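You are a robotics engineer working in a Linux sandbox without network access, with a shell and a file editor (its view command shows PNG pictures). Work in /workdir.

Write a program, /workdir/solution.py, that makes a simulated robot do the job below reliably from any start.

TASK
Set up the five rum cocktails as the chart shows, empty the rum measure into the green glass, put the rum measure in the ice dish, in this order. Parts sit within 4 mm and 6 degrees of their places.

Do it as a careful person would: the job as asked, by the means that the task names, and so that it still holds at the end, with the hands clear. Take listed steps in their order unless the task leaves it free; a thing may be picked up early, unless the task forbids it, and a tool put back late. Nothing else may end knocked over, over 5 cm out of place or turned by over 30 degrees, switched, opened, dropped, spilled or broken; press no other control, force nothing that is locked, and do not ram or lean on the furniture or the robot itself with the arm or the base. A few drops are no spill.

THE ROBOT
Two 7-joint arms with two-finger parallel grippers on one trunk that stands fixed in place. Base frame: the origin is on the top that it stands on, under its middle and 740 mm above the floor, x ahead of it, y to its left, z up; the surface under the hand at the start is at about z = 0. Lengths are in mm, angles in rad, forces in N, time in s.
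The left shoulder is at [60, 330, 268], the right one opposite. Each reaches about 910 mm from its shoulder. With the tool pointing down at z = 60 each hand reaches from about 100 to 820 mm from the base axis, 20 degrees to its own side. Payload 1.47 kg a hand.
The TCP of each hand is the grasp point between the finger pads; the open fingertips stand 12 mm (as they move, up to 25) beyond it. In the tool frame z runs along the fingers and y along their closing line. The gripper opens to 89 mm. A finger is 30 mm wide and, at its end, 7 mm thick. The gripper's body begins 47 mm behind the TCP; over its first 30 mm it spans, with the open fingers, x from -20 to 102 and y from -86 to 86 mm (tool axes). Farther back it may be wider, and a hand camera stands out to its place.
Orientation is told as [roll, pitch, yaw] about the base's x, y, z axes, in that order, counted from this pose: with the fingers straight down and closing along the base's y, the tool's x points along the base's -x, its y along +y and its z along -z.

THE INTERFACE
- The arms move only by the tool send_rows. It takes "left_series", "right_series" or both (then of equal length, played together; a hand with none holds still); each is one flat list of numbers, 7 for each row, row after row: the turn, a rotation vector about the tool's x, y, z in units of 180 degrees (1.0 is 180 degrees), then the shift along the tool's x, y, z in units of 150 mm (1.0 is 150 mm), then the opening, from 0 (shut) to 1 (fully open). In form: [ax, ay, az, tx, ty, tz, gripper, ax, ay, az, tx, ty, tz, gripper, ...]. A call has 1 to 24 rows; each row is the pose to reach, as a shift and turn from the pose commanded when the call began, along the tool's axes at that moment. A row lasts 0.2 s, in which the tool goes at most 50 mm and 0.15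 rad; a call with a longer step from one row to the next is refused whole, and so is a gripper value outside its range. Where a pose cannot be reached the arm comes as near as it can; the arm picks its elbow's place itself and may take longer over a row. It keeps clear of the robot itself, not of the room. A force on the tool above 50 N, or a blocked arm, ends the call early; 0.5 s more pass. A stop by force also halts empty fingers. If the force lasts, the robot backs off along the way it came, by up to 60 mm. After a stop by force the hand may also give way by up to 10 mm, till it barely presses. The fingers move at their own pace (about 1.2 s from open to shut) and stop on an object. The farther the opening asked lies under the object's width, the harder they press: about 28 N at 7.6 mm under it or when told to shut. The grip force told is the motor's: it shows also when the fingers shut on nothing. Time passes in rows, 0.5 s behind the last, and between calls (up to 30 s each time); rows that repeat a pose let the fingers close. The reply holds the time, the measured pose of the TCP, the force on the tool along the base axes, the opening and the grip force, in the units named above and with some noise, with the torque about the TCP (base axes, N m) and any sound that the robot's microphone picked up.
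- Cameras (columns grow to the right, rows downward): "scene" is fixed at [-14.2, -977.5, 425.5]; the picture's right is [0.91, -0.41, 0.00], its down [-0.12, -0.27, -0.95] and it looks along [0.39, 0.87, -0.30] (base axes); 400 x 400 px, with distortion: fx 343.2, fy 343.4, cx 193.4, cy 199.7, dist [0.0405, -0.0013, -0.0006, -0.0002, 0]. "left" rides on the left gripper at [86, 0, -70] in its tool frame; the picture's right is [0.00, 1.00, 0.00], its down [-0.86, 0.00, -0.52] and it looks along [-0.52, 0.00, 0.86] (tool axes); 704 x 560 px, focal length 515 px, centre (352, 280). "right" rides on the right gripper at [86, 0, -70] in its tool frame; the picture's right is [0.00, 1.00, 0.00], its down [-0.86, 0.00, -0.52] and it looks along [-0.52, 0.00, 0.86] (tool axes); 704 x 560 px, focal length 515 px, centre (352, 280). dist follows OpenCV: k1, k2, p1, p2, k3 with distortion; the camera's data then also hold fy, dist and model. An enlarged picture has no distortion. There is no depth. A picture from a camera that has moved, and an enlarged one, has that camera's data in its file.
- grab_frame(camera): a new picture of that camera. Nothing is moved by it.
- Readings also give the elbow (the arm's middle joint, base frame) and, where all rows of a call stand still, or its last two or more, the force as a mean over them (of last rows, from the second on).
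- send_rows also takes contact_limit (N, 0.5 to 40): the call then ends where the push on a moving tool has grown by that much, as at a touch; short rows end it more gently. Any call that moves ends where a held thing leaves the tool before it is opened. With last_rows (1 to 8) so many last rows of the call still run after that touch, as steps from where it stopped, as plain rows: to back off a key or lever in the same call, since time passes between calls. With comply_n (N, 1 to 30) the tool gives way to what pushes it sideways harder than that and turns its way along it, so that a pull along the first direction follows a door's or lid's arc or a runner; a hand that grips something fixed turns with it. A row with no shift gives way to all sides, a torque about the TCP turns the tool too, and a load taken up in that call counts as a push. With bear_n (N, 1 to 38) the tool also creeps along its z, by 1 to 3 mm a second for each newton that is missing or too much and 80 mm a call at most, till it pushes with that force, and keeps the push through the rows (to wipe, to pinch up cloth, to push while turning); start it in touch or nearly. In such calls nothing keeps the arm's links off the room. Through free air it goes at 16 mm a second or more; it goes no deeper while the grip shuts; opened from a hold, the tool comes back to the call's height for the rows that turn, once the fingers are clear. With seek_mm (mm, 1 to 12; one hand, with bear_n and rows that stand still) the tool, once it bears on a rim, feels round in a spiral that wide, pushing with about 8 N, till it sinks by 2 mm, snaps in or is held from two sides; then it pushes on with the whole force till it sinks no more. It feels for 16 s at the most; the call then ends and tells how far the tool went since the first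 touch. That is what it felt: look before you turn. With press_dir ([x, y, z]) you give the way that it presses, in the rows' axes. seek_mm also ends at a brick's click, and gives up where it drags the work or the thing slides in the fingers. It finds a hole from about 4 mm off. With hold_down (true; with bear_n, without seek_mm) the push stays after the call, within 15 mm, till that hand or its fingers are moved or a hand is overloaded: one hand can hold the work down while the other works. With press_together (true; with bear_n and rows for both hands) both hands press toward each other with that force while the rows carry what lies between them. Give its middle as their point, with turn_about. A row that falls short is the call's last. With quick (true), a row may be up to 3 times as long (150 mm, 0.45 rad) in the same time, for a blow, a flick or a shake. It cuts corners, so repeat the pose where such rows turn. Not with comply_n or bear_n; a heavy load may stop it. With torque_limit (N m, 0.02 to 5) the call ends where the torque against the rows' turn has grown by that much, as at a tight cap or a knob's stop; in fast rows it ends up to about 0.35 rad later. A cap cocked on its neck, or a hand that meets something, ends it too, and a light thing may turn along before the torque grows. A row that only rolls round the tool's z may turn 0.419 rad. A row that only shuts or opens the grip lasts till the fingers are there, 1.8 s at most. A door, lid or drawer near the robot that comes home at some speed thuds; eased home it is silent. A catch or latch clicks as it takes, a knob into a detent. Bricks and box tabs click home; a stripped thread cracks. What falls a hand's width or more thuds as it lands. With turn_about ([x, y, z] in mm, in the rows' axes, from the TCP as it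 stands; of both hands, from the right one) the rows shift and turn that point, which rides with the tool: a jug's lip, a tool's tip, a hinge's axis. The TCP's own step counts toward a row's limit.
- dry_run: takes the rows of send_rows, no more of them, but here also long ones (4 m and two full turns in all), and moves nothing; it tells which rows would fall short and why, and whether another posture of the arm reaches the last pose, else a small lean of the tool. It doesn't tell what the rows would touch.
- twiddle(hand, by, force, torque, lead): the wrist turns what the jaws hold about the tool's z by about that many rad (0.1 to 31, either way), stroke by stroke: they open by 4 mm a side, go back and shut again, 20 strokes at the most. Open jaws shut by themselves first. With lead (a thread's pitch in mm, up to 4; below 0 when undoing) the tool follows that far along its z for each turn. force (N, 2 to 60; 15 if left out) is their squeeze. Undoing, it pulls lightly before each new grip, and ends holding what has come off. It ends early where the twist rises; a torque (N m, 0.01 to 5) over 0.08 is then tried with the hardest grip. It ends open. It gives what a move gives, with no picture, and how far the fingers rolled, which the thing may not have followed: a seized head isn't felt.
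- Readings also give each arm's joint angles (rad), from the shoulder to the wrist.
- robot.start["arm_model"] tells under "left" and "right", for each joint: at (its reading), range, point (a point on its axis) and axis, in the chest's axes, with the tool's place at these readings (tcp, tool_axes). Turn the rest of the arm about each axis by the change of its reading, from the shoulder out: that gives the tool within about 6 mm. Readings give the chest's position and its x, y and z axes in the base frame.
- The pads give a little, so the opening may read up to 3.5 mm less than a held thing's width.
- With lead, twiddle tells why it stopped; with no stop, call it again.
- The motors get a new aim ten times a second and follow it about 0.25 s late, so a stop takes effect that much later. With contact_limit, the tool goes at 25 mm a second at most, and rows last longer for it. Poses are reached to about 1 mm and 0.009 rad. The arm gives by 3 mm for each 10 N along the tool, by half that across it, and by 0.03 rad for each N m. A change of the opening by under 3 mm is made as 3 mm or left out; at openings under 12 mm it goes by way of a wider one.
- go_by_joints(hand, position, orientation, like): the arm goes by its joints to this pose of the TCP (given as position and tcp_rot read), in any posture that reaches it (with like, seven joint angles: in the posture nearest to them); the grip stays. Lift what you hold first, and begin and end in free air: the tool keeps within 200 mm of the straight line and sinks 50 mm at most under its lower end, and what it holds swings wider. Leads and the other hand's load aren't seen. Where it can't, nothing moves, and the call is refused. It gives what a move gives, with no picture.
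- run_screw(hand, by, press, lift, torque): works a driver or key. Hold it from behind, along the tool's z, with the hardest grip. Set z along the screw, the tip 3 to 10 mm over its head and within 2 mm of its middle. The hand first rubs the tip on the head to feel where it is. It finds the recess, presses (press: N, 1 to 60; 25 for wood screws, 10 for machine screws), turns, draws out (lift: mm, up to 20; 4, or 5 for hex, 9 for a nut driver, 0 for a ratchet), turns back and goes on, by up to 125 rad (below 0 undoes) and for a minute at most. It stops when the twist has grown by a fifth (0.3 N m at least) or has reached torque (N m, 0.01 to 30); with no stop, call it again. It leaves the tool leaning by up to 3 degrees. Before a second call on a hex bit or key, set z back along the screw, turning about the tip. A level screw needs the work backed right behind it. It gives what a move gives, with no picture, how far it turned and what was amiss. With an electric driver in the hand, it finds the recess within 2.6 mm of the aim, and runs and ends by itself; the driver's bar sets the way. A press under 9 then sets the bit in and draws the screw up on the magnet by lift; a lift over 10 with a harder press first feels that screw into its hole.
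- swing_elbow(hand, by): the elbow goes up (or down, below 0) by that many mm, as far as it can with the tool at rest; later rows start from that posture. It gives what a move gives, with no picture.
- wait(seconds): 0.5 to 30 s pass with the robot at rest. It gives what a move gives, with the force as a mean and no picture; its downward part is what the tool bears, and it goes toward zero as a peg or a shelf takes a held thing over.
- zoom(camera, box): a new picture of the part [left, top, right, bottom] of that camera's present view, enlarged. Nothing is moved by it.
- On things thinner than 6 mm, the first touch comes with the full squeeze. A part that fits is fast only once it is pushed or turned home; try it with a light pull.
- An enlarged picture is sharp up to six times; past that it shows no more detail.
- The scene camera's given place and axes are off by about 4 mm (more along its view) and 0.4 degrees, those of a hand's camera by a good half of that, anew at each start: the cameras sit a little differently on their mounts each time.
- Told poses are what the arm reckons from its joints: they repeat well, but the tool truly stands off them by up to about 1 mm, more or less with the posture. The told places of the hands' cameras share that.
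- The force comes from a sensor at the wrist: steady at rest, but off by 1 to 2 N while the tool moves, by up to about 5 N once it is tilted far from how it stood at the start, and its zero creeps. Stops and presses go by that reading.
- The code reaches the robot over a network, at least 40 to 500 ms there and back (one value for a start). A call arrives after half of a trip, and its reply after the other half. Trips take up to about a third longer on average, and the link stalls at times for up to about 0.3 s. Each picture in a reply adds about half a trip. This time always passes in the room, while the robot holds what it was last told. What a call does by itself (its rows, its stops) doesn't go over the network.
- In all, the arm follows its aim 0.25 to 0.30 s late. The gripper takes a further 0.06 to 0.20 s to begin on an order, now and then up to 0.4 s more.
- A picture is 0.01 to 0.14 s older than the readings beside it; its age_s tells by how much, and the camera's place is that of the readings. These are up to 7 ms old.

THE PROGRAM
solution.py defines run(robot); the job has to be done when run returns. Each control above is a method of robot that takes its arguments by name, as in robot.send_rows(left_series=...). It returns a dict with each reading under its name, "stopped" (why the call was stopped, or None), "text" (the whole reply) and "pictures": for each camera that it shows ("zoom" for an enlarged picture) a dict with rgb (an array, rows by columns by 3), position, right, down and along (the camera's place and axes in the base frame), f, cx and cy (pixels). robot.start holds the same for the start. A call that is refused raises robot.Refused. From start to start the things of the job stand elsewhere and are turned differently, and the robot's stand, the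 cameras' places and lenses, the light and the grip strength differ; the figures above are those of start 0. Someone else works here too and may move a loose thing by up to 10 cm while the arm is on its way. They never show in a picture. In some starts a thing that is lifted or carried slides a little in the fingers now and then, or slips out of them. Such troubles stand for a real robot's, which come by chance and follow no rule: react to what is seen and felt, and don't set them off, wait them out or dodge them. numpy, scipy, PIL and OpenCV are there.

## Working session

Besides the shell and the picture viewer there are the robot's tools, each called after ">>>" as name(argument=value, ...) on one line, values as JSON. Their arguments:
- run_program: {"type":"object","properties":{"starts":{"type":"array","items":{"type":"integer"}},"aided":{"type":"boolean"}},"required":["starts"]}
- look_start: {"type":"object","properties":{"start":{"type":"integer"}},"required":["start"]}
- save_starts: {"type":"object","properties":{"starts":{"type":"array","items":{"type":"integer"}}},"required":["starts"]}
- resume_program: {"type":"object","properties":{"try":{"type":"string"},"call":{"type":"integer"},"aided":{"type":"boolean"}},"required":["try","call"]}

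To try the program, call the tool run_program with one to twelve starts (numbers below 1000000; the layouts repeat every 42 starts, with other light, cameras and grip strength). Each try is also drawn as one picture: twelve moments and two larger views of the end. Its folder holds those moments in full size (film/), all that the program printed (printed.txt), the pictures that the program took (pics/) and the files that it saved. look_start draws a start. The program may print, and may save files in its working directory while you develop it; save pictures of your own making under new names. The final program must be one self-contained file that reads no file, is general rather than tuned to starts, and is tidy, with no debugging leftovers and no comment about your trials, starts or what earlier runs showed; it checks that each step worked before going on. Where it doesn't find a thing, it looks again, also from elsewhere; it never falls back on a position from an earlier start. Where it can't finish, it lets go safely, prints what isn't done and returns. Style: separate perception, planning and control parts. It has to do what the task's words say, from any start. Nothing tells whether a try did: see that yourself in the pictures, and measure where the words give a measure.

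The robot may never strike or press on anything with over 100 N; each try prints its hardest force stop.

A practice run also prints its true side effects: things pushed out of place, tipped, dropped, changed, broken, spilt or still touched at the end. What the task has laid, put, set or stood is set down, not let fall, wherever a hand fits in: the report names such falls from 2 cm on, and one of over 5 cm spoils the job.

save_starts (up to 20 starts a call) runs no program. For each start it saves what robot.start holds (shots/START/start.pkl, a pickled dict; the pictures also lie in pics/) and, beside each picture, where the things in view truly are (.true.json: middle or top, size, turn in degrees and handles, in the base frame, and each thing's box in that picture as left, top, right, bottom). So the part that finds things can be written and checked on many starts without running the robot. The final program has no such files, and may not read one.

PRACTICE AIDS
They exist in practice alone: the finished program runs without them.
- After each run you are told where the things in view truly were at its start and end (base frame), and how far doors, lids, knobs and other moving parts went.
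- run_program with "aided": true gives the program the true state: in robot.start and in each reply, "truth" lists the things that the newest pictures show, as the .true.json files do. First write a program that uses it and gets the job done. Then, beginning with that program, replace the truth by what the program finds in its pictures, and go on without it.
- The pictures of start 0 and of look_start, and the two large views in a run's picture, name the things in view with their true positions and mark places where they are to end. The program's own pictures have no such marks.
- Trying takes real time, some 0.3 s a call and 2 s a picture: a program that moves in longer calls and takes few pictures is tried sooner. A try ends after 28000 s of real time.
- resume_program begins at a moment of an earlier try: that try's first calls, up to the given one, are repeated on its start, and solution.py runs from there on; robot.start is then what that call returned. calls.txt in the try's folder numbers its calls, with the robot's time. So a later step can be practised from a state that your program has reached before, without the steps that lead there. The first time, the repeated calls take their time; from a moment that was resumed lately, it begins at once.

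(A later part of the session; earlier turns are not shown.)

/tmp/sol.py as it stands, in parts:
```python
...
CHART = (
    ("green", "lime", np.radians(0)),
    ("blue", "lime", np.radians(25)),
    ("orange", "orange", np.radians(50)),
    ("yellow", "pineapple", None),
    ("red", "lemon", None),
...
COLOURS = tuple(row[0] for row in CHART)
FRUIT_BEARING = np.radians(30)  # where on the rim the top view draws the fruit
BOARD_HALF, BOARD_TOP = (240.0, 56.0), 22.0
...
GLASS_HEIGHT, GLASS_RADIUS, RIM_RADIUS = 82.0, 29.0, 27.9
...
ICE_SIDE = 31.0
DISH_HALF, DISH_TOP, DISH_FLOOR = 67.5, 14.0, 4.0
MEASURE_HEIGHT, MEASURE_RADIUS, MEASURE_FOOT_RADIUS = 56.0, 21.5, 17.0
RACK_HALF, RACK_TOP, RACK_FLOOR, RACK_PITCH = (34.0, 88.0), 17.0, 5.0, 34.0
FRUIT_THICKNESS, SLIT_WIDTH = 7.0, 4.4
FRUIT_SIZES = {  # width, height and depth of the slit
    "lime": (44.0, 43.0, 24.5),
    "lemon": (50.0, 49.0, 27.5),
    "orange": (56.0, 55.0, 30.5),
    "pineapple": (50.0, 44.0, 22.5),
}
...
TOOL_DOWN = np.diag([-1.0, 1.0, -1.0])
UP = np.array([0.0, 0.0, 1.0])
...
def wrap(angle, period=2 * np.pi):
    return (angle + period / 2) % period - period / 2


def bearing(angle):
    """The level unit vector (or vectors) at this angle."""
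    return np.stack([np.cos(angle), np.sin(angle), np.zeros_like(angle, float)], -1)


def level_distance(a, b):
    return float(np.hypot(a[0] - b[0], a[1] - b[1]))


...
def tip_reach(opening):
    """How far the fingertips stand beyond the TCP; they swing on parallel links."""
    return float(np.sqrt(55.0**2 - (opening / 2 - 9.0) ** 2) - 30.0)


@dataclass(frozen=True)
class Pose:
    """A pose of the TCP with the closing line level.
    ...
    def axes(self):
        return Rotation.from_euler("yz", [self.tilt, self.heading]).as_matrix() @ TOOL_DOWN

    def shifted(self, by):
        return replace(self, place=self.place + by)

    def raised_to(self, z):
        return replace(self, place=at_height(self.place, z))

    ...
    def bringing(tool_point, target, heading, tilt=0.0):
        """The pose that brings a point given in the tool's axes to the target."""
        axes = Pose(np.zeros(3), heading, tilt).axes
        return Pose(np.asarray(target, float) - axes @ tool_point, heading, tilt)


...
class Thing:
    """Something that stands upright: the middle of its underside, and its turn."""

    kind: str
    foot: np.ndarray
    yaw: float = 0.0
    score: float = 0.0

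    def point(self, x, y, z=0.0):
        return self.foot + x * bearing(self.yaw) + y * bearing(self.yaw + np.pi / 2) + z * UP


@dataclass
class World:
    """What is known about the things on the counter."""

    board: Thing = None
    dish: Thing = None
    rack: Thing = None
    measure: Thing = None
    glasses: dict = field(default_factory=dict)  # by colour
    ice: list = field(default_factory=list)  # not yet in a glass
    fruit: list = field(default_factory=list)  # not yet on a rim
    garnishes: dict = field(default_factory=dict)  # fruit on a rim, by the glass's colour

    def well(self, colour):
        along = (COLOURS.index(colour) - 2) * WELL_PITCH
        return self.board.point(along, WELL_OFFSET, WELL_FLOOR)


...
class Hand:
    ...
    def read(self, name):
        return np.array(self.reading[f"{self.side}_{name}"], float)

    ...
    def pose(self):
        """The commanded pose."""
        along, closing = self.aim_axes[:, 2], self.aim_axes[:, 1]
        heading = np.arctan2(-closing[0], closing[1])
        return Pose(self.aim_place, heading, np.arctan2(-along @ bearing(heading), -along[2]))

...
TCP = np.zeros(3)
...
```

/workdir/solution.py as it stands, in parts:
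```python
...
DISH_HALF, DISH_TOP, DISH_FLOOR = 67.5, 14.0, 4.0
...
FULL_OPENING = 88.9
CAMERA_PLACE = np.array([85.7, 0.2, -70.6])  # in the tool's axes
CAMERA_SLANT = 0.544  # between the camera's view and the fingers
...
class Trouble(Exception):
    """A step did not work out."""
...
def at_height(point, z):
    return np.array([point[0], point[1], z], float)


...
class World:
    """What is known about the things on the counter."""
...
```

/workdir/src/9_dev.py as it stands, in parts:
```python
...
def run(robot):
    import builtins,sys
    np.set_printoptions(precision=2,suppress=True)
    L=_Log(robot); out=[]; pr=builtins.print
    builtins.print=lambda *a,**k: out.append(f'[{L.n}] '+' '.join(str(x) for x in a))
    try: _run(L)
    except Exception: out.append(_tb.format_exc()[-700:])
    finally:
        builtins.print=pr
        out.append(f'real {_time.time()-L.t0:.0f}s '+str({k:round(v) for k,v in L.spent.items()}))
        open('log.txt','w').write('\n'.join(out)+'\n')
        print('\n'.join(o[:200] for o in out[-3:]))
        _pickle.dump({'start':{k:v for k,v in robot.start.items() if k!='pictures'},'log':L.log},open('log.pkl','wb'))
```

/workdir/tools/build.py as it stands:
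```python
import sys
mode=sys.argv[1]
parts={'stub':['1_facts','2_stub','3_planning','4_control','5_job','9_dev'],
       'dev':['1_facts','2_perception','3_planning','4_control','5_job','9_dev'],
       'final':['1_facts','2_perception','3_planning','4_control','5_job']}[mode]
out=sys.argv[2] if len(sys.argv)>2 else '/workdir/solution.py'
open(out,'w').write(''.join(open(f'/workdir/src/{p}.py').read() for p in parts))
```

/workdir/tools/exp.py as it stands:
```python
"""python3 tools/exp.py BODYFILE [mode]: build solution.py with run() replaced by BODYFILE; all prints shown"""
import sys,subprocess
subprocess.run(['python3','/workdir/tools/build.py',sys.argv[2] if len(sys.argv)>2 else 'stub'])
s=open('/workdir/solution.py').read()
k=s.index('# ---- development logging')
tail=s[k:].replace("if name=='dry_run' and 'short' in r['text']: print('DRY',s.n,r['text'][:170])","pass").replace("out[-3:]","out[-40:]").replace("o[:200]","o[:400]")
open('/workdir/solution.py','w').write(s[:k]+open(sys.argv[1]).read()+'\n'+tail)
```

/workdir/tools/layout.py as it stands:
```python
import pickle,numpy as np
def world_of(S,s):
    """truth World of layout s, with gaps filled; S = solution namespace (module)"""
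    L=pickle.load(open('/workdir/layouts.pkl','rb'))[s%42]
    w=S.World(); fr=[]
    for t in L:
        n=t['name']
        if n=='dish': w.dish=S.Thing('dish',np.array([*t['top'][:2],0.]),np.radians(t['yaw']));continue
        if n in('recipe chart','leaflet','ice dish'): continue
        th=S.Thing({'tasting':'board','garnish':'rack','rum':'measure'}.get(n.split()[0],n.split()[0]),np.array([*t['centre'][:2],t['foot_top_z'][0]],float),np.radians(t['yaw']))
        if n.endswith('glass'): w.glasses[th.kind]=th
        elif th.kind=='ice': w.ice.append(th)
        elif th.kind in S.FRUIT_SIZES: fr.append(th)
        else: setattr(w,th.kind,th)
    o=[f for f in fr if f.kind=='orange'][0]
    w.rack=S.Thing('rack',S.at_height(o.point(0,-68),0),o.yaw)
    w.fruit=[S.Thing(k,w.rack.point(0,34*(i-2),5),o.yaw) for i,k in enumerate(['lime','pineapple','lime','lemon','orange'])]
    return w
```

```bash
cd /workdir
cat > src/3_planning.py <<'E'


# ======================================================================================
# Planning
# ======================================================================================

CARRY_HEIGHT = 190.0  # of the TCP; what hangs from the hand then clears every garnish
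CHART_FOOT, CHART_LEAN, CHART_HEIGHT = 500.0, np.radians(20), 265.0
ANY_HEADING = np.radians(np.arange(0, 360, 15))
POUR_PATH = (  # the tip in degrees, and how far the lip is inside and above the glass's rim
    (0, 8, 66), (15, 10, 48), (30, 12, 30), (45, 13, 20),
    (60, 14, 16), (75, 15, 14), (90, 17, 14), (105, 20, 14),
)


class Arm:
    """The kinematics of one arm, for judging poses before the robot is asked about them."""

    def __init__(self, model, chest):
        self.rest = np.array(model["at"])
        self.low, self.high = np.array(model["range"]).T
        self.points = np.array(model["point"]) + chest
        self.axes = np.array(model["axis"])
        self.tcp = np.array(model["tcp"]) + chest
        self.tool = np.array(model["tool_axes"]).T
        self.shoulder = self.points[0]
        self.swing_sense, self.roll_sense = np.sign(self.axes[[0, 6], 2])

    def azimuth(self, place):
        return np.arctan2(place[1] - self.shoulder[1], place[0] - self.shoulder[0])

    def twist(self, pose):
        """The heading against the arm's own direction: 0 in the middle of the wrist's range."""
        return wrap(pose.heading - self.azimuth(pose.place) - np.pi)

    def forward(self, joints):
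        """Joint points, joint axes, TCP and tool axes for many postures at once."""
        turn, shift = np.tile(np.eye(3), (len(joints), 1, 1)), np.zeros((len(joints), 3))
        points, axes = [], []
        for point, axis, angles in zip(self.points, self.axes, (joints - self.rest).T):
            points.append(turn @ point + shift)
            axes.append(turn @ axis)
            turn = turn @ Rotation.from_rotvec(angles[:, None] * axis).as_matrix()
            shift = points[-1] - turn @ point
        return np.stack(points, 1), np.stack(axes, 1), turn @ self.tcp + shift, turn @ self.tool

    def postures(self, poses):
        """Elbow-up postures for the poses, and how much room (rad) each leaves to the limits."""
        places, tools = np.array([p.place for p in poses]), np.array([p.axes for p in poses])
        joints = np.tile([0.0, -0.2, 0.0, 1.9, 0.0, 1.4, 0.0], (len(poses), 1))
        joints[:, 0] = [self.swing_sense * self.azimuth(place) for place in places]
        joints[:, 6] = [self.roll_sense * self.twist(pose) for pose in poses]
        for step in range(36):
            points, axes, tcp, tool = self.forward(joints)
            turn = Rotation.from_matrix(tools @ tool.transpose(0, 2, 1)).as_rotvec()
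            error = np.hstack([(places - tcp) / 300, turn])[..., None]
            jacobian = np.concatenate([np.cross(axes, tcp[:, None] - points) / 300, axes], 2)
            inverse = jacobian @ np.linalg.inv(
                jacobian.transpose(0, 2, 1) @ jacobian + 1e-3 * np.eye(6))
            pull = (joints * [0, 0, -0.4, 0, -0.1, 0, 0])[..., None] * (step < 28)
            change = (inverse @ (error - jacobian.transpose(0, 2, 1) @ pull) + pull)[..., 0]
            joints += change / np.maximum(1, np.abs(change).max(1, keepdims=True) / 0.3)
        slack = np.minimum(joints - self.low, self.high - joints).min(1)
        return joints, np.where(np.abs(error).max((1, 2)) < 0.01, slack, -1.0)

    def link_spheres(self, joints):
        """Spheres (x, y, z, radius) along the forearm and the wrist."""
        points = self.forward(joints)[0]
        elbow, wrist, flange = points[:, 3], points[:, 5], points[:, 6]
        middles = [wrist + (elbow - wrist) * share for share in (0, 0.2, 0.4, 0.7)]
        middles = np.stack(middles + [(wrist + flange) / 2], 1)
        return np.concatenate([middles, np.full(middles.shape[:2] + (1,), 55.0)], 2)


def hand_spheres(opening):
    """Spheres (x, y, z, radius) in the tool's axes that fill the hand at this opening."""
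    tip, half = tip_reach(opening), opening / 2
    spheres = [(90, 0, -81, 19), (58, 0, -106, 9), (0, 0, -180, 42), (0, 0, -225, 48)]
    for side in (-1, 1):
        spheres += [(x, side * (half + 3.5), tip - 3.5, 3.5) for x in (-12, 0, 12)]
        spheres += [(x, side * (half + 6.5), tip - back, 6.5)
                    for x in (-9, 9) for back in (16, 27, 38)]
        spheres += [(0, side * (half + 12), tip - 48, 11), (0, side * (half + 26), tip - 60, 9),
                    (0, side * (half * 0.8 + 43), tip - 76, 10)]
        spheres += [(0, side * 27, -70, 27), (0, side * 20, -102, 33), (0, side * 14, -132, 37)]
    return np.array(spheres, float)


def spheres_at(poses, spheres):
    middles = np.array([spheres[:, :3] @ pose.axes.T + pose.place for pose in poses])
    return np.concatenate([middles, np.broadcast_to(spheres[:, 3:], (*middles.shape[:2], 1))], 2)


def block_gap(blocks, spheres):
    """The least distance to upright blocks for each set of spheres (sets, spheres, 4).

    A block is x, y, yaw, half length, half width, corner radius and the height of its top.
    """
    x, y, yaw, half_x, half_y, corner, top = np.reshape(blocks, (-1, 7)).T
    dx, dy, z = spheres[..., :1] - x, spheres[..., 1:2] - y, spheres[..., 2:3]
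    out_x = np.abs(dx * np.cos(yaw) + dy * np.sin(yaw)) - half_x
    out_y = np.abs(dy * np.cos(yaw) - dx * np.sin(yaw)) - half_y
    aside = np.hypot(np.maximum(out_x, 0), np.maximum(out_y, 0)) - corner
    gaps = np.where((aside > 0) & (z > top), np.hypot(aside, z - top), np.maximum(aside, z - top))
    return (gaps - spheres[..., 3:]).min((1, 2), initial=1000.0)


TRUNK = [(60, y, 0, 0, 0, radius, top) for y in (-330, 330) for radius, top in ((52, 330), (65, 20))]
TRUNK += [(0, 0, 0, 0, 0, 48, 110), (-20, 0, 0, 0, 0, 30, 800)]


class Room:
    """What must not be touched: the things on the counter, the counter and the charts."""

    def __init__(self, world, without=()):
        things = world.things()
        self.blocks = [(*thing.foot[:2], thing.yaw, *thing.outline) for thing in things
                       if thing not in without]
        # The charts lean back from behind everything that stands on the counter.
        self.chart_foot = max([CHART_FOOT] + [thing.foot[0] + 35 for thing in things])

    def gap(self, spheres):
        x, z, radius = spheres[..., 0], spheres[..., 2], spheres[..., 3]
        chart = (self.chart_foot - x) * np.cos(CHART_LEAN) + z * np.sin(CHART_LEAN)
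        fixed = np.minimum(np.maximum(chart, z - CHART_HEIGHT), z + 10) - radius
        return np.minimum(block_gap(self.blocks, spheres), fixed.min(1))

    def hand_gap(self, poses, opening):
        spheres = spheres_at(poses, hand_spheres(opening))
        return np.minimum(self.gap(spheres), block_gap(TRUNK, spheres))


@dataclass
class Way:
    """One way to do a stage of a step: the poses that it passes, and how good it is."""

    poses: list
    merit: float = 0.0


def rank(arm, room, candidates, opening, load=None):
    """The candidates (lists of poses of one length) that are in reach and clear, best first."""
    poses = [pose for candidate in candidates for pose in candidate]
    joints, slack = arm.postures(poses)
    links = arm.link_spheres(joints)
    gap = np.minimum(room.hand_gap(poses, opening), room.gap(links) / 2)
    if load is not None:
        gap = np.minimum(gap, room.gap(spheres_at(poses, load)))
    twist = np.abs([arm.twist(pose) for pose in poses])
    bend = np.abs(joints[:, [2, 4]]).sum(1)
    gap, slack, trunk, twist, bend = (
        pick(values.reshape(len(candidates), -1), 1) for pick, values in (
            (np.min, gap), (np.min, slack), (np.min, block_gap(TRUNK, links)),
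            (np.max, twist), (np.max, bend)))
    merit = (np.minimum(gap / 15, 1) + np.minimum(slack / 0.4, 1) + np.minimum(trunk / 40, 0)
             - 0.05 * twist - 0.1 * bend)
    good = (gap >= 2) & (slack > 0.02) & (trunk > -25) & (twist < 3.0)
    return sorted((Way(candidates[k], merit[k]) for k in np.flatnonzero(good)),
                  key=lambda way: -way.merit)


@dataclass(frozen=True)
class Hold:
    """How a kind of thing is held."""

    width: float  # of the thing between the fingers
    opening: float  # on the way to it
    squeezes: tuple  # the openings to ask for, the gentlest first
    height: float  # of the grip over the thing's foot
    by_tips: bool  # the height is that of the fingertips, else that of the TCP
    turns: tuple  # the headings that suit the thing, against its own yaw
    tilts: tuple  # the tilts that may be used, the best first

    def foot(self, tilt):
        """Where the thing's foot is in the tool's axes."""
        grip = [-12 * tilt * (len(self.turns) == 4), 0, tip_reach(self.width)]
        return np.multiply(grip, self.by_tips) - Pose(np.zeros(3), 0.0, tilt).axes[2] * self.height


def hold_for(kind):
    leans = (0.0, 0.25, -0.25, 0.45, -0.45, 0.65, -0.65)
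    if kind in FRUIT_SIZES:  # barely squeezed: fruit is soft
        height = FRUIT_SIZES[kind][1] - 14
        return Hold(FRUIT_THICKNESS, 18.0, (6.3, 6.15, 6.0), height, True, (0, np.pi), leans)
    if kind == "ice":  # by its top edge: the fingers do not fit into a glass with it
        return Hold(ICE_SIDE, 46.0, (26.0,), ICE_SIDE - 7, True, tuple(ANY_HEADING[::6]), leans)
    if kind == "measure":  # leaning against the way that it will be tipped
        return Hold(42.0, 66.0, (36.0,), 40.0, False, tuple(ANY_HEADING),
                    (0.8, 0.95, 0.65, -0.5, -0.65))
    return Hold(57.0, 76.0, (50.0,), 62.0, False, tuple(ANY_HEADING), (0.0, 0.3, 0.6, -0.3, 0.85))


def from_above(pose):
    """The poses on the way straight down to a pose."""
    return [pose.raised_to(max(CARRY_HEIGHT, pose.place[2] + 35)), pose.shifted(35 * UP), pose]


def ways_to(arm, room, hold, tilt, foot, yaw):
    """The ways down to where a thing held so has its foot here and is turned by yaw."""
    poses = [Pose.bringing(hold.foot(tilt), foot, yaw + turn, tilt) for turn in hold.turns]
    return rank(arm, room, [from_above(pose) for pose in poses], hold.opening)


def pouring(foot, tilt, glass, heading):
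    """Poses that tip the held measure over a glass, its lip coming down as it tips.

    The foot is the measure's, in the tool's axes. The hand swings over from the tilt it has.
    """
    sense = np.sign(tilt)
    lip = foot + Pose(np.zeros(3), 0.0, tilt).axes.T @ [-sense * MEASURE_RADIUS, 0, MEASURE_HEIGHT]
    onward = -sense * bearing(heading)
    poses = [Pose.bringing(lip, glass.foot + (inside - RIM_RADIUS) * onward
                           + (GLASS_HEIGHT + above) * UP, heading, tilt - sense * np.radians(tip))
             for tip, inside, above in POUR_PATH]
    return [poses[0].raised_to(max(CARRY_HEIGHT, poses[0].place[2]))] + poses


def ways_to_pour(arm, room, hold, tilt, glass):
    foot, upright = hold.foot(tilt), Pose(np.zeros(3), 0.0, tilt).axes
    load = [(*(foot + upright.T @ [*(radius - 5) * bearing(angle)[:2], z]), 5)
            for radius, z in ((MEASURE_FOOT_RADIUS, 4), (19, 28), (MEASURE_RADIUS, 52))
            for angle in ANY_HEADING[::3]]
    candidates = [pouring(foot, tilt, glass, heading) for heading in ANY_HEADING]
    return rank(arm, room, candidates, hold.width, np.array(load))


def sweep(arm, start, goal, start_twist=None, count=12):
    """Poses between two poses that keep the wrist in its range and the hand off its own column."""
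    start_twist = arm.twist(start) if start_twist is None else start_twist
    keep_off = min(290.0, *(level_distance(end.place, arm.shoulder) for end in (start, goal)))
    poses = []
    for share in np.arange(1, count + 1) / count:
        place = start.place + share * (goal.place - start.place)
        short = keep_off - level_distance(place, arm.shoulder)
        place = place + max(short, 0) * bearing(arm.azimuth(place))
        twist = start_twist + share * (arm.twist(goal) - start_twist)
        poses.append(Pose(place, arm.azimuth(place) + np.pi + twist,
                          start.tilt + share * (goal.tilt - start.tilt)))
    return poses


def routes(arm, room, start, start_twist, goal, opening):
    """Routes through free air from one pose to another: the direct one, then some that turn
    the hand in the open. The ones that keep well clear come first."""
    height = max(start.place[2], goal.place[2])
    found = [sweep(arm, start, goal, start_twist)]
    for rise in (0, 130):
        for share in (0.5, 0.0, 1.0):
            place = np.array([370.0, start.place[1] + share * (goal.place[1] - start.place[1]),
                              height + rise])
            facing = arm.azimuth(place) + np.pi
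            first = Pose(place, facing + np.clip(start_twist, -3, 3), start.tilt)
            second = Pose(place, facing + arm.twist(goal), goal.tilt)
            found.append(sweep(arm, start, first, start_twist, 6)
                         + sweep(arm, first, second, count=8) + sweep(arm, second, goal, count=6))
    enough = min(15.0, room.hand_gap([start, goal], opening).min() - 1)
    gaps = [min(room.hand_gap(route, opening).min(), enough) for route in found]
    order = sorted(range(len(found)), key=lambda k: -gaps[k])
    return [found[k] for k in order if gaps[k] >= min(enough, 0)]
E
python3 - <<'E'
s=open('/workdir/src/1_facts.py').read()
s=s.replace('''@dataclass
class Thing:''','''@dataclass(eq=False)
class Thing:''')
s=s.replace('''        return self.foot + x * bearing(self.yaw) + y * bearing(self.yaw + np.pi / 2) + z * UP
''','''        return self.foot + x * bearing(self.yaw) + y * bearing(self.yaw + np.pi / 2) + z * UP

    @property
    def outline(self):
        """Half length, half width and corner radius as seen from above, and the top's height."""
        if self.kind in FRUIT_SIZES:
            width, height, _ = FRUIT_SIZES[self.kind]
            shape = width / 2, FRUIT_THICKNESS / 2, 0, height
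        else:
            shape = {"board": (*BOARD_HALF, 0, BOARD_TOP), "rack": (*RACK_HALF, 0, RACK_TOP),
                     "dish": (DISH_HALF, DISH_HALF, 0, DISH_TOP),
                     "ice": (ICE_SIDE / 2, ICE_SIDE / 2, 0, ICE_SIDE),
                     "measure": (0, 0, MEASURE_RADIUS, MEASURE_HEIGHT),
                     "glass": (0, 0, GLASS_RADIUS, GLASS_HEIGHT)}[self.kind]
        return *shape[:3], self.foot[2] + shape[3]
''')
s=s.replace('''    score: float = 0.0
''','''    colour: str = None  # of a glass
''')
s=s.replace('''    def well(self, colour):''','''    def things(self):
        things = [self.board, self.dish, self.rack, self.measure, *self.glasses.values(),
                  *self.ice, *self.fruit, *self.garnishes.values()]
        return [thing for thing in things if thing is not None]

    def well(self, colour):''')
s=s.replace('''        return Rotation.from_euler("yz", [self.tilt, self.heading]).as_matrix() @ TOOL_DOWN
''','''        ahead, left = bearing(self.heading), bearing(self.heading + np.pi / 2)
        sin, cos = np.sin(self.tilt), np.cos(self.tilt)
        return np.column_stack([sin * UP - cos * ahead, left, -cos * UP - sin * ahead])
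''')
open('/workdir/src/1_facts.py','w').write(s)
s=open('/workdir/tools/layout.py').read()
s=s.replace("if n.endswith('glass'): w.glasses[th.kind]=th","if n.endswith('glass'): th.colour=th.kind;th.kind='glass';w.glasses[th.colour]=th")
open('/workdir/tools/layout.py','w').write(s)
E
python3 tools/build.py stub /tmp/sol.py && cat > /tmp/chk.py <<'E'
import sys;sys.path[:0]=['/tmp','/workdir/tools']
import sol as S,pickle,numpy as np,time
from sol import *
from layout import world_of
for s in range(int(sys.argv[1]),42,2):
    w=world_of(S,s)
    if len(w.glasses)<5 or w.dish is None or len(w.ice)<3 or w.measure is None or w.board is None: print(s,'incomplete');continue
    st=pickle.load(open(f'/workdir/shots/{s}/start.pkl','rb'))
    arms=[Arm(st['arm_model'][k],np.array(st['chest position'])) for k in('left','right')]
    out=[]
    def best(f,tilts,name):
        R=[]
        for i,t in enumerate(tilts):
            R+=[(min((x[0].merit if x else -9) for x in f(a,t))-0.8*abs(abs(t)-abs(tilts[0])),t,'LR'[k]) for k,a in enumerate(arms)]
            if max(R)[0]>1.0: break
        m,t,a=max(R)
        if t!=tilts[0] or m<0.8: out.append(f'{name}:{a}{t}({m:.1f})')
    for c in COLOURS:
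        g=w.glasses[c];H=hold_for('glass');room=Room(w,[g])
        best(lambda a,t:[ways_to(a,room,H,t,f,0) for f in(g.foot,w.well(c))],H.tilts,c)
        g.foot=w.well(c)
    for (c,k,turn),b in zip(CHART[:3],list(w.ice)):
        g=w.glasses[c];H=hold_for('ice')
        best(lambda a,t:[ways_to(a,Room(w,[b]),H,t,b.foot,b.yaw),ways_to(a,Room(w,[g]),H,t,g.foot+60*UP,w.board.yaw+turn)],H.tilts,'ice'+c[0])
        w.ice.remove(b)
    for (c,k,turn) in CHART:
        g=w.glasses[c];f=[f for f in w.fruit if f.kind==k][0];o=w.board.yaw+FRUIT_BEARING;H=hold_for(k)
        seat=g.foot+27.9*bearing(o)+(82-FRUIT_SIZES[k][2])*UP
        best(lambda a,t:[ways_to(a,Room(w,[x]),H,t,p,y) for x,p,y in((f,f.foot,f.yaw),(g,seat,o))],H.tilts,'fr'+c[0])
        w.fruit.remove(f); w.garnishes[c]=Thing(k,seat,o)
    m=w.measure;room=Room(w,[m]);g=w.glasses['green'];H=hold_for('measure')
    best(lambda a,t:[ways_to(a,room,H,t,p,0) for p in(m.foot,w.dish.foot+4*UP)]+[ways_to_pour(a,room,H,t,g)],H.tilts,'rum')
    print(s,*out,flush=True)
E
time (OMP_NUM_THREADS=1 python3 /tmp/chk.py 0 > /tmp/a.txt & OMP_NUM_THREADS=1 python3 /tmp/chk.py 1 > /tmp/b.txt; wait); sort -n /tmp/a.txt /tmp/b.txt
```

```text
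0 iceg:R0.25(1.1) frg:L0.25(1.3) frb:L0.25(1.3) fry:L0.25(1.1) rum:L0.95(0.4)
1 incomplete
2 iceg:R0.25(1.0) iceo:R0.25(1.6) frg:L0.25(1.3) frb:L0.25(1.3) fry:L0.25(1.7)
3 iceg:L0.25(1.1) rum:R0.8(0.7)
4 frg:L0.45(1.1)
5 incomplete
6 orange:R0.3(1.8)
7 frg:R-0.65(1.0) frb:L0.45(1.2) fro:L0.25(1.4) fry:R-0.25(1.1) frr:R0.25(1.2)
8 iceg:R0.25(1.6) iceb:L-0.25(1.2) iceo:R0.45(1.4) rum:R0.95(0.5)
9 green:R0.3(1.7) iceg:L-0.25(1.2) rum:L-0.65(0.2)
10 rum:L0.95(0.9)
11 iceb:L0.25(1.0) rum:L0.8(0.8)
12 frg:R-0.45(1.1) frb:L0.45(1.2) fry:R-0.25(1.3)
13
14 iceg:R0.25(1.6) frg:R-0.65(0.9) frb:L0.25(1.4) fry:L0.25(1.8) rum:R0.65(1.1)
15 iceg:R-0.25(1.3) iceb:R0.25(1.6) rum:L0.95(0.5)
16 iceb:R0.25(1.7) frg:R-0.45(1.1) frb:R-0.45(1.2) fro:R0.25(1.1) fry:R-0.25(1.2) frr:R0.25(1.3) rum:R-0.5(1.0)
17 rum:L-0.65(0.5)
18 iceg:R0.45(1.1) iceb:L0.25(1.1) iceo:R0.45(1.3) rum:L-0.65(1.1)
19 incomplete
20 incomplete
21 iceg:L-0.65(1.0) iceb:L-0.65(0.9) iceo:L0.25(1.1) rum:L-0.65(0.3)
22 incomplete
23 frg:L0.45(1.1) frb:R0.45(1.1)
24 iceg:R0.25(1.6) iceo:R0.25(1.7) frg:L0.25(0.8) frb:L0.25(1.1) fry:L0.25(1.8)
25 incomplete
26 rum:L-0.65(0.8)
27 incomplete
28 iceg:R0.25(1.6)
29 incomplete
30 incomplete
31 iceg:R-0.25(1.1) iceb:R0.25(1.5) iceo:R0.25(1.6) frg:L0.45(1.1) rum:L0.95(0.5)
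32 iceg:R0.25(1.6) frb:L0.25(1.3) fry:L0.25(1.7)
33 yellow:R0.6(1.1) red:L0.3(1.8)
34 incomplete
35 incomplete
36 iceg:R0.45(1.2) iceb:R0.25(1.7) iceo:R0.25(1.6) frg:L-0.25(1.2) frb:L-0.45(1.0) fry:L0.25(1.7) rum:R-0.65(1.2)
37 incomplete
38 blue:R0.3(1.8) rum:L-0.65(0.3)
39 frg:L0.25(1.3) frb:L0.25(1.3) fry:L0.25(1.8)
40 frg:R-0.45(1.1)
41 iceg:R0.25(1.3)
real	0m32.791s
user	0m58.315s
sys	0m0.923s
```

```bash
cd /workdir && cat > src/4_control.py <<'E'


# ======================================================================================
# Control
# ======================================================================================

ROWS_PER_CALL = 24
TOUCHED = "as much as was asked"  # in the reply to a call that ended at its contact limit


class Hand:
    """One arm with its gripper and camera. It tracks the pose that it last commanded."""

    def __init__(self, robot, side):
        self.robot, self.side = robot, side
        self.arm = Arm(robot.start["arm_model"][side], np.array(robot.start["chest position"]))
        self.outward = np.sign(self.arm.shoulder[1])
        self.opening = FULL_OPENING
        self.mount = Mount()
        self.parked = False
        self.accept(robot.start)

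    # ---- readings

    def accept(self, reading):
        """Take the measured pose for the commanded one."""
        self.reading = reading
        self.aim_place, self.aim_axes = self.place, self.axes

    def read(self, name):
        return np.array(self.reading[f"{self.side}_{name}"], float)

    @property
    def place(self):
        return self.read("position")

    @property
    def axes(self):
        return Rotation.from_euler("xyz", self.read("tcp_rot")).as_matrix() @ TOOL_DOWN

    @property
    def pose(self):
        """The commanded pose."""
        along, closing = self.aim_axes[:, 2], self.aim_axes[:, 1]
        heading = np.arctan2(-closing[0], closing[1])
        return Pose(self.aim_place, heading, np.arctan2(-along @ bearing(heading), -along[2]))

    @property
    def twist(self):
        """Arm.twist of the present pose, on the side of the range where the wrist really is."""
        roll = self.arm.roll_sense * self.read("joint angles")[6]
        return roll + wrap(self.arm.twist(self.pose) - roll)

    def in_tool(self, point):
        return self.axes.T @ (point - self.place)

    def in_base(self, tool_point):
        return self.place + self.axes @ tool_point

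    def rest(self, seconds=0.5):
        self.reading = self.robot.wait(seconds=seconds)

    def look(self):
        picture = self.robot.grab_frame(camera=self.side)["pictures"][self.side]
        return View(picture, self.mount, float(self.read("width")))

    # ---- moves

    def series(self, poses):
        rows = [[*Rotation.from_matrix(self.aim_axes.T @ pose.axes).as_rotvec() / np.pi,
                 *self.aim_axes.T @ (pose.place - self.aim_place) / 150,
                 self.opening / FULL_OPENING] for pose in poses]
        return {f"{self.side}_series": [float(value) for row in rows for value in row]}

    def can_follow(self, route, then=()):
        """Ask the robot whether the route, thinned out to fit a call, and what follows is in reach."""
        stride = -(-len(route) // (ROWS_PER_CALL - len(then)))
        try:
            reply = self.robot.dry_run(**self.series([*route[::-stride][::-1], *then]))
        except self.robot.Refused:
            return False
        return "fall short" not in reply["text"]

    def send(self, poses, **options):
        """Send one call. Returns whether it was ended by the touch that was asked for."""
        start, goal = self.aim_place, poses[-1]
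        self.parked = False
        self.reading = self.robot.send_rows(**self.series(poses), **options)
        why = self.reading["stopped"]
        if not why and np.linalg.norm(self.place - goal.place) < 10:
            self.aim_place, self.aim_axes = goal.place, goal.axes
            return False
        if why and TOUCHED in why:
            line = (goal.place - start) / max(np.linalg.norm(goal.place - start), 1e-6)
            self.aim_place = start + line * (line @ (self.place - start))
            return True
        self.accept(self.reading)
        raise Trouble(why or f"the {self.side} arm fell short")

    def follow(self, poses, step=40.0, turn=0.13, **options):
        """Pass through the poses, easing in and out, by at most `step` mm and `turn` rad a row."""
        path = np.array([[*pose.place, pose.heading, pose.tilt] for pose in [self.pose, *poses]])
        path[:, 3] = np.unwrap(path[:, 3])
        legs = np.diff(path, axis=0)
        effort = np.maximum(np.linalg.norm(legs[:, :3], axis=1) / step,
                            np.linalg.norm(legs[:, 3:], axis=1) / turn)
        clock = np.concatenate([[0], np.cumsum(effort + 1e-9)])
        calls = int(clock[-1] // (ROWS_PER_CALL - 4)) + 1
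        span = clock[-1] / calls
        pace = np.array([0.4, *np.ones(int(np.ceil(max(span - 0.8, 0)))), 0.4, 0])
        for call in range(calls):
            moments = span * (call + np.cumsum(pace) / pace.sum())
            rows = np.stack([np.interp(moments, clock, column) for column in path.T], 1)
            if self.send([Pose(row[:3], row[3], row[4]) for row in rows], **options):
                return True
        return False

    def shift(self, by, **options):
        return self.follow([self.pose.shifted(by)], **options)

    def rise(self, height=CARRY_HEIGHT, **options):
        if self.aim_place[2] < height - 1:
            self.follow([self.pose.raised_to(height)], **options)

    def lower(self, by, limit, step=4.0):
        """Go down until the push grows by `limit`. Returns whether something was touched."""
        return self.shift(-by * UP, step=step, contact_limit=limit)

    def settle(self, tool_point, target, within):
        """Correct the arm's small following error until a point of the tool is at the target.

        The joints ignore very small steps, so each correction is made with a little hop.
        `within` holds the tolerances along the heading, across it and in height.
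        """
        frame = np.array([bearing(self.pose.heading), bearing(self.pose.heading + np.pi / 2), UP])
        for attempt in range(8):
            error = target - self.in_base(tool_point)
            if np.all(np.abs(frame @ error) < np.multiply(within, 1 + 0.1 * attempt)):
                break
            goal = self.pose.shifted(error * (1.0 if np.linalg.norm(error) > 1.2 else 0.7))
            self.send([goal.shifted(3 * UP), goal, goal, goal])

    def swing_to(self, pose, like):
        """Go to a pose with the tool straight down by the joints, in a posture like this one."""
        try:
            self.accept(self.robot.go_by_joints(
                hand=self.side, position=[float(value) for value in pose.place],
                orientation=[0.0, 0.0, float(wrap(pose.heading))], like=list(like)))
        except self.robot.Refused:
            return False
        return not self.reading["stopped"]

    def set_opening(self, opening):
        self.opening = opening
        self.send([self.pose])

    def holds(self, width):
        return self.read("finger_force") > 1.0 and abs(self.read("width") - width) < 4.0
E
cat > src/5_job.py <<'E'


# ======================================================================================
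# The job
# ======================================================================================

PARKED_JOINTS = (0.43, -1.13, -0.92, 1.96, -0.88, 1.92, 0.87)  # elbow back and out of the way
GENTLY = dict(step=18.0, turn=0.09)


@dataclass
class Grasp:
    """A thing in a hand."""

    hand: Hand
    thing: Thing
    hold: Hold
    tilt: float
    foot: np.ndarray  # of the thing, in the tool's axes
    ways: list  # for each stage that is to come


class Bartender:
    def __init__(self, robot):
        self.hands = [Hand(robot, "left"), Hand(robot, "right")]
        self.world = World()

    # ---- getting about

    def make_room_for(self, hand):
        for other in self.hands:
            if other is not hand:
                self.park(other)

    def find_route(self, hand, ways, room):
        """The first of the best ways that the robot agrees to, and the route to it."""
        for way in ways[:8]:
            for route in routes(hand.arm, room, hand.pose, hand.twist, way.poses[0], hand.opening)[:2]:
                if hand.can_follow(route, way.poses[1:]):
                    return way, route
        return None, None

    def travel(self, hand, ways, room, **speed):
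        """Go to the first pose of one of the ways, and return that way's poses."""
        hand.rise(**speed)
        way, route = self.find_route(hand, ways, room)
        if way is None:
            raise Trouble(f"the {hand.side} hand finds no way there")
        hand.follow(route, **speed)
        return way.poses

    def park(self, hand):
        if hand.parked:
            return
        spot = Pose(np.array([160.0, hand.outward * 700, 340.0]), -hand.outward * 1.8)
        near = Pose(np.array([330.0, hand.outward * 560, 340.0]), -hand.outward * 2.2)
        self.travel(hand, [Way([near])], Room(self.world))
        hand.parked = hand.swing_to(spot, PARKED_JOINTS)

    def arrange(self, things, stages):
        """Choose which of the things to take, with which hand and how, so that all the stages
        after the pick are in reach as well. A stage maps an arm, a room, a hold and a tilt to ways."""
        hold = hold_for(things[0].kind)
        plans = []
        for tilt in hold.tilts:
            for thing in things:
                room = Room(self.world, [thing])
                for hand in self.hands:
                    ways = [ways_to(hand.arm, room, hold, tilt, thing.foot, thing.yaw)]
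                    for stage in stages:
                        ways.append(ways[-1] and stage(hand.arm, room, hold, tilt))
                    if all(ways):
                        merit = min(w[0].merit for w in ways) - 1.5 * abs(abs(tilt) - hold.tilts[0])
                        merit += 0.1 * (not hand.parked)
                        plans.append((merit, hand, thing, tilt, ways, room))
        for merit, hand, thing, tilt, ways, room in sorted(plans, key=lambda plan: -plan[0])[:10]:
            self.make_room_for(hand)
            hand.rise()
            agreed = []
            for stage in ways[::-1]:
                way = self.find_route(hand, stage, room)[0]
                if way is None:
                    break
                agreed.insert(0, [way] + [other for other in stage if other is not way])
            else:
                print("plan", hand.side, tilt, round(merit, 2))
                return Grasp(hand, thing, hold, tilt, hold.foot(tilt), agreed)
        raise Trouble("neither hand reaches")

    # ---- looking

    def survey(self):
        views = []
        for hand in self.hands:
            hand.look()
            self.make_room_for(hand)
            for y in (130, 380, 630):
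                pose = Pose.bringing(CAMERA_PLACE, [310, hand.outward * y, 520], hand.outward * np.pi / 2, CAMERA_SLANT)
                self.travel(hand, [Way([pose])], Room(self.world))
                views.append(hand.look())
        find_all(views, self.world)

    # ---- taking and setting down

    def take(self, things, stages, **speed):
        for _ in range(3):
            grasp = self.arrange(things, stages)
            hand, thing, hold = grasp.hand, grasp.thing, grasp.hold
            hand.set_opening(hold.opening)
            grip = self.travel(hand, grasp.ways.pop(0), Room(self.world, [thing]))[-1]
            was = thing.foot
            locate(hand.look(), thing)
            if level_distance(was, thing.foot) > 15:
                continue
            turn = min(hold.turns, key=lambda turn: abs(wrap(thing.yaw + turn - grip.heading)))
            heading = thing.yaw + turn if len(hold.turns) <= 4 else grip.heading
            grip = Pose.bringing(grasp.foot, thing.foot, heading, grasp.tilt)
            drop = thing.outline[3] + 12 - (grip.place[2] - 25)
            hand.follow([grip.shifted(drop * UP)])
            was = thing.foot
            locate(hand.look(), thing)
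            if level_distance(was, thing.foot) > 15:
                continue
            break
        if thing.kind in FRUIT_SIZES:
            for side in (-1, 1):
                hand.follow([grip.shifted((drop + 20) * UP + side * 70 * bearing(heading + np.pi / 2))])
                hand.look()
        grip = Pose.bringing(grasp.foot, thing.foot, heading, grasp.tilt)
        hand.follow([grip.shifted(drop * UP)])
        if hand.lower(drop, 4):
            raise Trouble(f"the fingers met something on the way to the {thing.kind}")
        hand.settle(grasp.foot, thing.foot, (1.0, 0.6, 0.7))
        for squeeze in hold.squeezes:
            hand.set_opening(squeeze)
            if hand.holds(hold.width):
                break
            hand.set_opening(hold.opening)
        else:
            raise Trouble(f"the {thing.kind} is not in the fingers")
        grasp.foot = hand.in_tool(thing.foot) * [1, 0, 1]
        hand.shift(18 * UP, step=6)
        hand.rise(**speed)
        hand.look()
        return grasp

    def bring(self, grasp, **speed):
        return self.travel(grasp.hand, grasp.ways.pop(0), Room(self.world, [grasp.thing]), **speed)

    def hover(self, grasp, foot, heading=None, **speed):
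        heading = grasp.hand.pose.heading if heading is None else heading
        grasp.hand.follow([Pose.bringing(grasp.foot, foot, heading, grasp.tilt)], **speed)

    # ---- the steps

    def place_glass(self, colour):
        world = self.world
        glass = world.glasses[colour]
        grasp = self.take([glass], [lambda *how: ways_to(*how, world.well(colour), 0)])
        hand = grasp.hand
        self.bring(grasp)
        locate(hand.look(), world.board)
        self.hover(grasp, world.well(colour) + 15 * UP)
        locate(hand.look(), world.board)
        well = world.well(colour)
        hand.settle(grasp.foot, well + 13 * UP, (0.4, 0.4, 1.5))
        hand.lower(18, 3, 3)
        print(colour, "foot at", hand.in_base(grasp.foot) - well)
        hand.set_opening(70)
        hand.shift(60 * UP)
        glass.foot = well
        locate(hand.look(), glass)
        hand.rise()

    def add_ice(self, colour, turn):
        world = self.world
        glass = world.glasses[colour]

        def release(tilt):
            return glass.foot + (GLASS_HEIGHT + 1.5 - 6 * abs(tilt) - hold_for("ice").height) * UP

        grasp = self.take(world.ice, [lambda arm, room, hold, tilt: ways_to(
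            arm, Room(world, [glass]), hold, tilt, release(tilt), world.board.yaw + turn)])
        hand = grasp.hand
        world.ice.remove(grasp.thing)
        self.bring(grasp)
        locate(hand.look(), glass)
        self.hover(grasp, glass.foot + (GLASS_HEIGHT + 8) * UP)
        locate(hand.look(), glass)
        above = glass.foot + (GLASS_HEIGHT + 4) * UP
        hand.settle(grasp.foot, above, (0.8, 0.8, 1.0))
        if hand.lower(above[2] - release(grasp.tilt)[2], 2, 3):
            print("touched", hand.in_base(grasp.foot) - release(grasp.tilt))
            hand.shift(1.0 * UP)
        hand.set_opening(35)
        hand.shift(45 * UP)
        hand.look()
        hand.rise()

    def garnish(self, colour, kind):
        world = self.world
        glass = world.glasses[colour]
        slit = FRUIT_SIZES[kind][2]
        outward = world.board.yaw + FRUIT_BEARING

        def seat():
            return glass.foot + RIM_RADIUS * bearing(outward) + (GLASS_HEIGHT - slit) * UP

        grasp = self.take([fruit for fruit in world.fruit if fruit.kind == kind], [
            lambda arm, room, hold, tilt: ways_to(arm, Room(world, [glass]), hold, tilt, seat(), outward)])
        hand = grasp.hand
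        world.fruit.remove(grasp.thing)
        self.bring(grasp)
        locate(hand.look(), glass)
        self.hover(grasp, seat() + (slit + 6) * UP)
        locate(hand.look(), glass)
        hand.settle(grasp.foot, seat() + (slit + 3) * UP, (0.3, 0.8, 1.0))
        touched = hand.lower(slit + 3, 1.5, 1.5)
        print(colour, kind, touched, "foot at", hand.in_base(grasp.foot) - seat(), hand.read("contact_force"))
        hand.look()
        hand.set_opening(grasp.hold.opening)
        world.garnishes[colour] = Thing(kind, seat(), outward)
        hand.shift(30 * UP, step=10)
        hand.look()
        hand.rise()

    def add_rum(self):
        world = self.world
        measure, glass = world.measure, world.glasses["green"]
        grasp = self.take([measure], [lambda *how: ways_to_pour(*how, glass),
                                      lambda *how: ways_to(*how, world.dish.point(0, 0, DISH_FLOOR), 0)], **GENTLY)
        hand = grasp.hand
        heading = self.bring(grasp, **GENTLY)[0].heading
        locate(hand.look(), glass)
        poses = pouring(grasp.foot, grasp.tilt, glass, heading)
        hand.follow(poses[1:2], **GENTLY)
        hand.look()
        hand.rest(2)
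        print("before", hand.read("contact_force"))
        hand.follow(poses[2:], step=6, turn=0.04)
        hand.rest(3)
        hand.look()
        hand.follow(poses[-2:0:-1], step=15, turn=0.1)
        hand.rest(2)
        print("after", hand.read("contact_force"))
        hand.look()
        self.bring(grasp)
        locate(hand.look(), world.dish)
        floor = world.dish.point(0, 0, DISH_FLOOR)
        self.hover(grasp, floor + 18 * UP)
        hand.look()
        hand.settle(grasp.foot, floor + 16 * UP, (0.8, 0.8, 2))
        hand.lower(22, 2, 3)
        hand.set_opening(grasp.hold.opening)
        measure.foot = floor
        hand.shift(50 * UP)
        hand.look()
        hand.rise()

    def serve(self):
        self.survey()
        steps = [(self.place_glass, colour) for colour in COLOURS]
        steps += [(self.add_ice, colour, turn) for colour, _, turn in CHART if turn is not None]
        steps += [(self.garnish, colour, kind) for colour, kind, _ in CHART]
        steps += [(self.add_rum,)]
        for step, *arguments in steps:
            print("==", step.__name__, *arguments)
            step(*arguments)
        for hand in self.hands:
            self.park(hand)


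def run(robot):
    Bartender(robot).serve()
E
cat > src/2_stub.py <<'E'


class Mount: pass
class View:
    def __init__(s,picture,mount,width): s.truth=picture.get('truth')
def _thing(t):
    n=t['name']
    if n=='dish': return Thing('dish',np.array([*t['top'][:2],0.]),np.radians(t['yaw']))
    k={'tasting':'board','garnish':'rack','rum':'measure'}.get(n.split()[0],n.split()[0])
    if n in('ice dish','recipe chart','leaflet') or 'centre' not in t: return Thing('x',np.zeros(3))
    th=Thing(k,np.array([*t['centre'][:2],t['foot_top_z'][0]],float),np.radians(t['yaw']))
    if n.endswith('glass'): th.kind,th.colour='glass',k
    return th
def find_all(views,world):
    T={}
    for v in views:
        for t in v.truth: T[t['name'],tuple(t.get('centre',t.get('top',[0])))]=_thing(t)
    T=list(T.values())
    world.glasses={t.colour:t for t in T if t.kind=='glass'}
    world.fruit=[t for t in T if t.kind in FRUIT_SIZES]
    world.ice=[t for t in T if t.kind=='ice']
    for k in['board','dish','measure']: setattr(world,k,[t for t in T if t.kind==k][0])
    world.rack=Thing('rack',at_height(np.mean([f.foot for f in world.fruit],0),0),world.fruit[0].yaw)
    for f in world.fruit:
        f.foot=world.rack.point(0,34*round((f.foot-world.rack.foot)@bearing(f.yaw+np.pi/2)/34),5)
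def locate(view,thing):
    c=[_thing(t) for t in view.truth]
    c=[t for t in c if t.kind==thing.kind and t.colour==thing.colour]
    if c:
        t=min(c,key=lambda t:np.linalg.norm(t.foot-thing.foot))
        d=level_distance(t.foot,thing.foot)
        if d>3: print('MOVED',thing.kind,round(d))
        if thing.kind not in('board',*FRUIT_SIZES) or d>2: thing.foot,thing.yaw=t.foot,t.yaw
    else: print('NOT SEEN',thing.kind)
E
python3 tools/build.py stub && python3 -c "import ast;ast.parse(open('solution.py').read())"
```

```text
(no output)
```

>>> run_program(starts=[0], aided=true)

```text
start 0: the program ran to its end; ended at 2 s after 3 calls; force stops 0; side effects: none; picture: runs/017_start0/film.png
truly, at the start (base frame, mm): tasting board middle [219.0, -27.0, 11.0], turned 75.0 degrees; green glass middle [454.0, -157.0, 41.0], turned 34.0 degrees; ice block middle [280.0, 376.0, 20.0], turned -34.0 degrees; lime wheel middle [288.0, -374.0, 27.0], turned -101.0 degrees; blue glass middle [505.0, 218.0, 41.0], turned -179.0 degrees; ice block middle [334.0, 351.0, 20.0], turned -27.0 degrees; lime wheel middle [221.0, -361.0, 27.0], turned -101.0 degrees; orange glass middle [448.0, -40.0, 41.0], turned -144.0 degrees; ice block middle [305.0, 431.0, 20.0], turned -20.0 degrees; orange wheel middle [355.0, -388.0, 33.0], turned -101.0 degrees; yellow glass middle [421.0, -493.0, 41.0], turned -10.0 degrees; pineapple wedge middle [255.0, -368.0, 27.0], turned -101.0 degrees; red glass middle [388.0, 103.0, 41.0], turned -96.0 degrees; lemon wheel middle [321.0, -381.0, 30.0], turned -101.0 degrees; rum measure middle [416.0, 219.0, 28.0], turned -91.0 degrees; dish top [320.0, 391.0, 4.0], turned -25.0 degrees
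truly, at the end (base frame, mm): tasting board middle [219.0, -27.0, 11.0], turned 75.0 degrees; green glass middle [454.0, -157.0, 41.0], turned 34.0 degrees; ice block middle [280.0, 376.0, 20.0], turned -34.0 degrees; lime wheel middle [288.0, -374.0, 27.0], turned -101.0 degrees; blue glass middle [505.0, 218.0, 41.0], turned -179.0 degrees; ice block middle [334.0, 351.0, 20.0], turned -27.0 degrees; lime wheel middle [221.0, -361.0, 27.0], turned -101.0 degrees; orange glass middle [448.0, -40.0, 41.0], turned -144.0 degrees; ice block middle [305.0, 431.0, 20.0], turned -20.0 degrees; orange wheel middle [355.0, -388.0, 33.0], turned -101.0 degrees; yellow glass middle [421.0, -493.0, 41.0], turned -10.0 degrees; pineapple wedge middle [255.0, -368.0, 27.0], turned -101.0 degrees; red glass middle [388.0, 103.0, 41.0], turned -96.0 degrees; lemon wheel middle [321.0, -381.0, 30.0], turned -101.0 degrees; rum measure middle [416.0, 219.0, 28.0], turned -91.0 degrees; dish top [320.0, 391.0, 4.0], turned -25.0 degrees
[3] DRY 3 right hand would fall short: row 13, 14, 15, 16, 17, 18, 19, 20 (row 13: the arm would meet the robot's body; short by 0.0 mm and 1.868 rad; another posture of the arm re
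: _run(L)
         ~~~~^^^
  File "solution.py", line 881, in run
    Bartender(robot).serve()
    ~~~~~~~~~~~~~~~~~~~~~~^^
  File "solution.py", line 868, in serve
    self.survey()
    ~~~~~~~~~~~^^
real 4s {'grab_frame': 1, 'dry_run': 3}
```

```bash
cd /workdir && python3 - <<'E'
s=open('src/5_job.py').read()
a=s.index("        near = Pose(np.array([330.0"); b=s.index("    def arrange")
s=s[:a]+'''        if hand.aim_place[2] < 300 or hand.aim_place[0] > 420:
            hand.rise()
            x, y, _ = hand.aim_place
            places = [np.array([np.clip(x, 300, 400), y, 330.0]), np.array([370.0, hand.outward * 200, 330.0])]
            twist = np.clip(hand.twist, -2.6, 2.6)
            self.travel(hand, [Way([Pose(place, hand.arm.azimuth(place) + np.pi + twist)]) for place in places], Room(self.world))
        hand.parked = hand.swing_to(spot, PARKED_JOINTS)
        if not hand.parked:
            print("park refused")

'''+s[b:]
open('src/5_job.py','w').write(s)
s=open('src/9_dev.py').read()
s=s.replace("_tb.format_exc()[-700:]","'EXC '+' < '.join(f'{f.name}:{f.lineno}' for f in _tb.extract_tb(sys.exc_info()[2])[:1:-1])[:300]+' '+repr(sys.exc_info()[1])").replace("o[:200] for o in out[-3:]","o[:420] for o in out[-2:]")
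open('src/9_dev.py','w').write(s)
s=open('tools/exp.py').read()
s=s.replace('"out[-3:]"','"out[-2:]"')
open('tools/exp.py','w').write(s)
E
python3 tools/build.py stub
```

```text
(no output)
```

>>> run_program(starts=[0], aided=true)

```text
start 0: the program ran to its end; ended at 253 s after 161 calls; force stops 0; side effects: fl glass red is still touched; picture: runs/018_start0/film.png
truly, at the start (base frame, mm): tasting board middle [219.0, -27.0, 11.0], turned 75.0 degrees; green glass middle [454.0, -157.0, 41.0], turned 34.0 degrees; ice block middle [280.0, 376.0, 20.0], turned -34.0 degrees; lime wheel middle [288.0, -374.0, 27.0], turned -101.0 degrees; blue glass middle [505.0, 218.0, 41.0], turned -179.0 degrees; ice block middle [334.0, 351.0, 20.0], turned -27.0 degrees; lime wheel middle [221.0, -361.0, 27.0], turned -101.0 degrees; orange glass middle [448.0, -40.0, 41.0], turned -144.0 degrees; ice block middle [305.0, 431.0, 20.0], turned -20.0 degrees; orange wheel middle [355.0, -388.0, 33.0], turned -101.0 degrees; yellow glass middle [421.0, -493.0, 41.0], turned -10.0 degrees; pineapple wedge middle [255.0, -368.0, 27.0], turned -101.0 degrees; red glass middle [388.0, 103.0, 41.0], turned -96.0 degrees; lemon wheel middle [321.0, -381.0, 30.0], turned -101.0 degrees; rum measure middle [416.0, 219.0, 28.0], turned -91.0 degrees; dish top [320.0, 391.0, 4.0], turned -25.0 degrees
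truly, at the end (base frame, mm): tasting board middle [219.0, -27.0, 11.0], turned 75.0 degrees; green glass middle [160.0, -202.0, 54.0], turned 15.0 degrees; lime wheel middle [288.0, -374.0, 27.0], turned -101.0 degrees; blue glass middle [185.0, -114.0, 54.0], turned -102.0 degrees; ice block middle [334.0, 351.0, 20.0], turned -27.0 degrees; lime wheel middle [221.0, -361.0, 27.0], turned -101.0 degrees; orange glass middle [208.0, -24.0, 54.0], turned -151.0 degrees; orange wheel middle [355.0, -388.0, 33.0], turned -101.0 degrees; yellow glass middle [232.0, 65.0, 54.0], turned 75.0 degrees; pineapple wedge middle [255.0, -368.0, 27.0], turned -101.0 degrees; red glass middle [388.0, 103.0, 169.0], turned -96.0 degrees; lemon wheel middle [321.0, -381.0, 30.0], turned -101.0 degrees; rum measure middle [416.0, 219.0, 28.0], turned -91.0 degrees; recipe chart middle [660.0, 192.0, 133.0], turned -89.0 degrees; ice dish middle [320.0, 391.0, 7.0], turned -25.0 degrees
EXC travel:655 < bring:761 < place_glass:774 < serve:881 Trouble('the right hand finds no way there')
real 201s {'grab_frame': 34, 'go_by_joints': 10, 'dry_run': 21, 'send_rows': 133}
```

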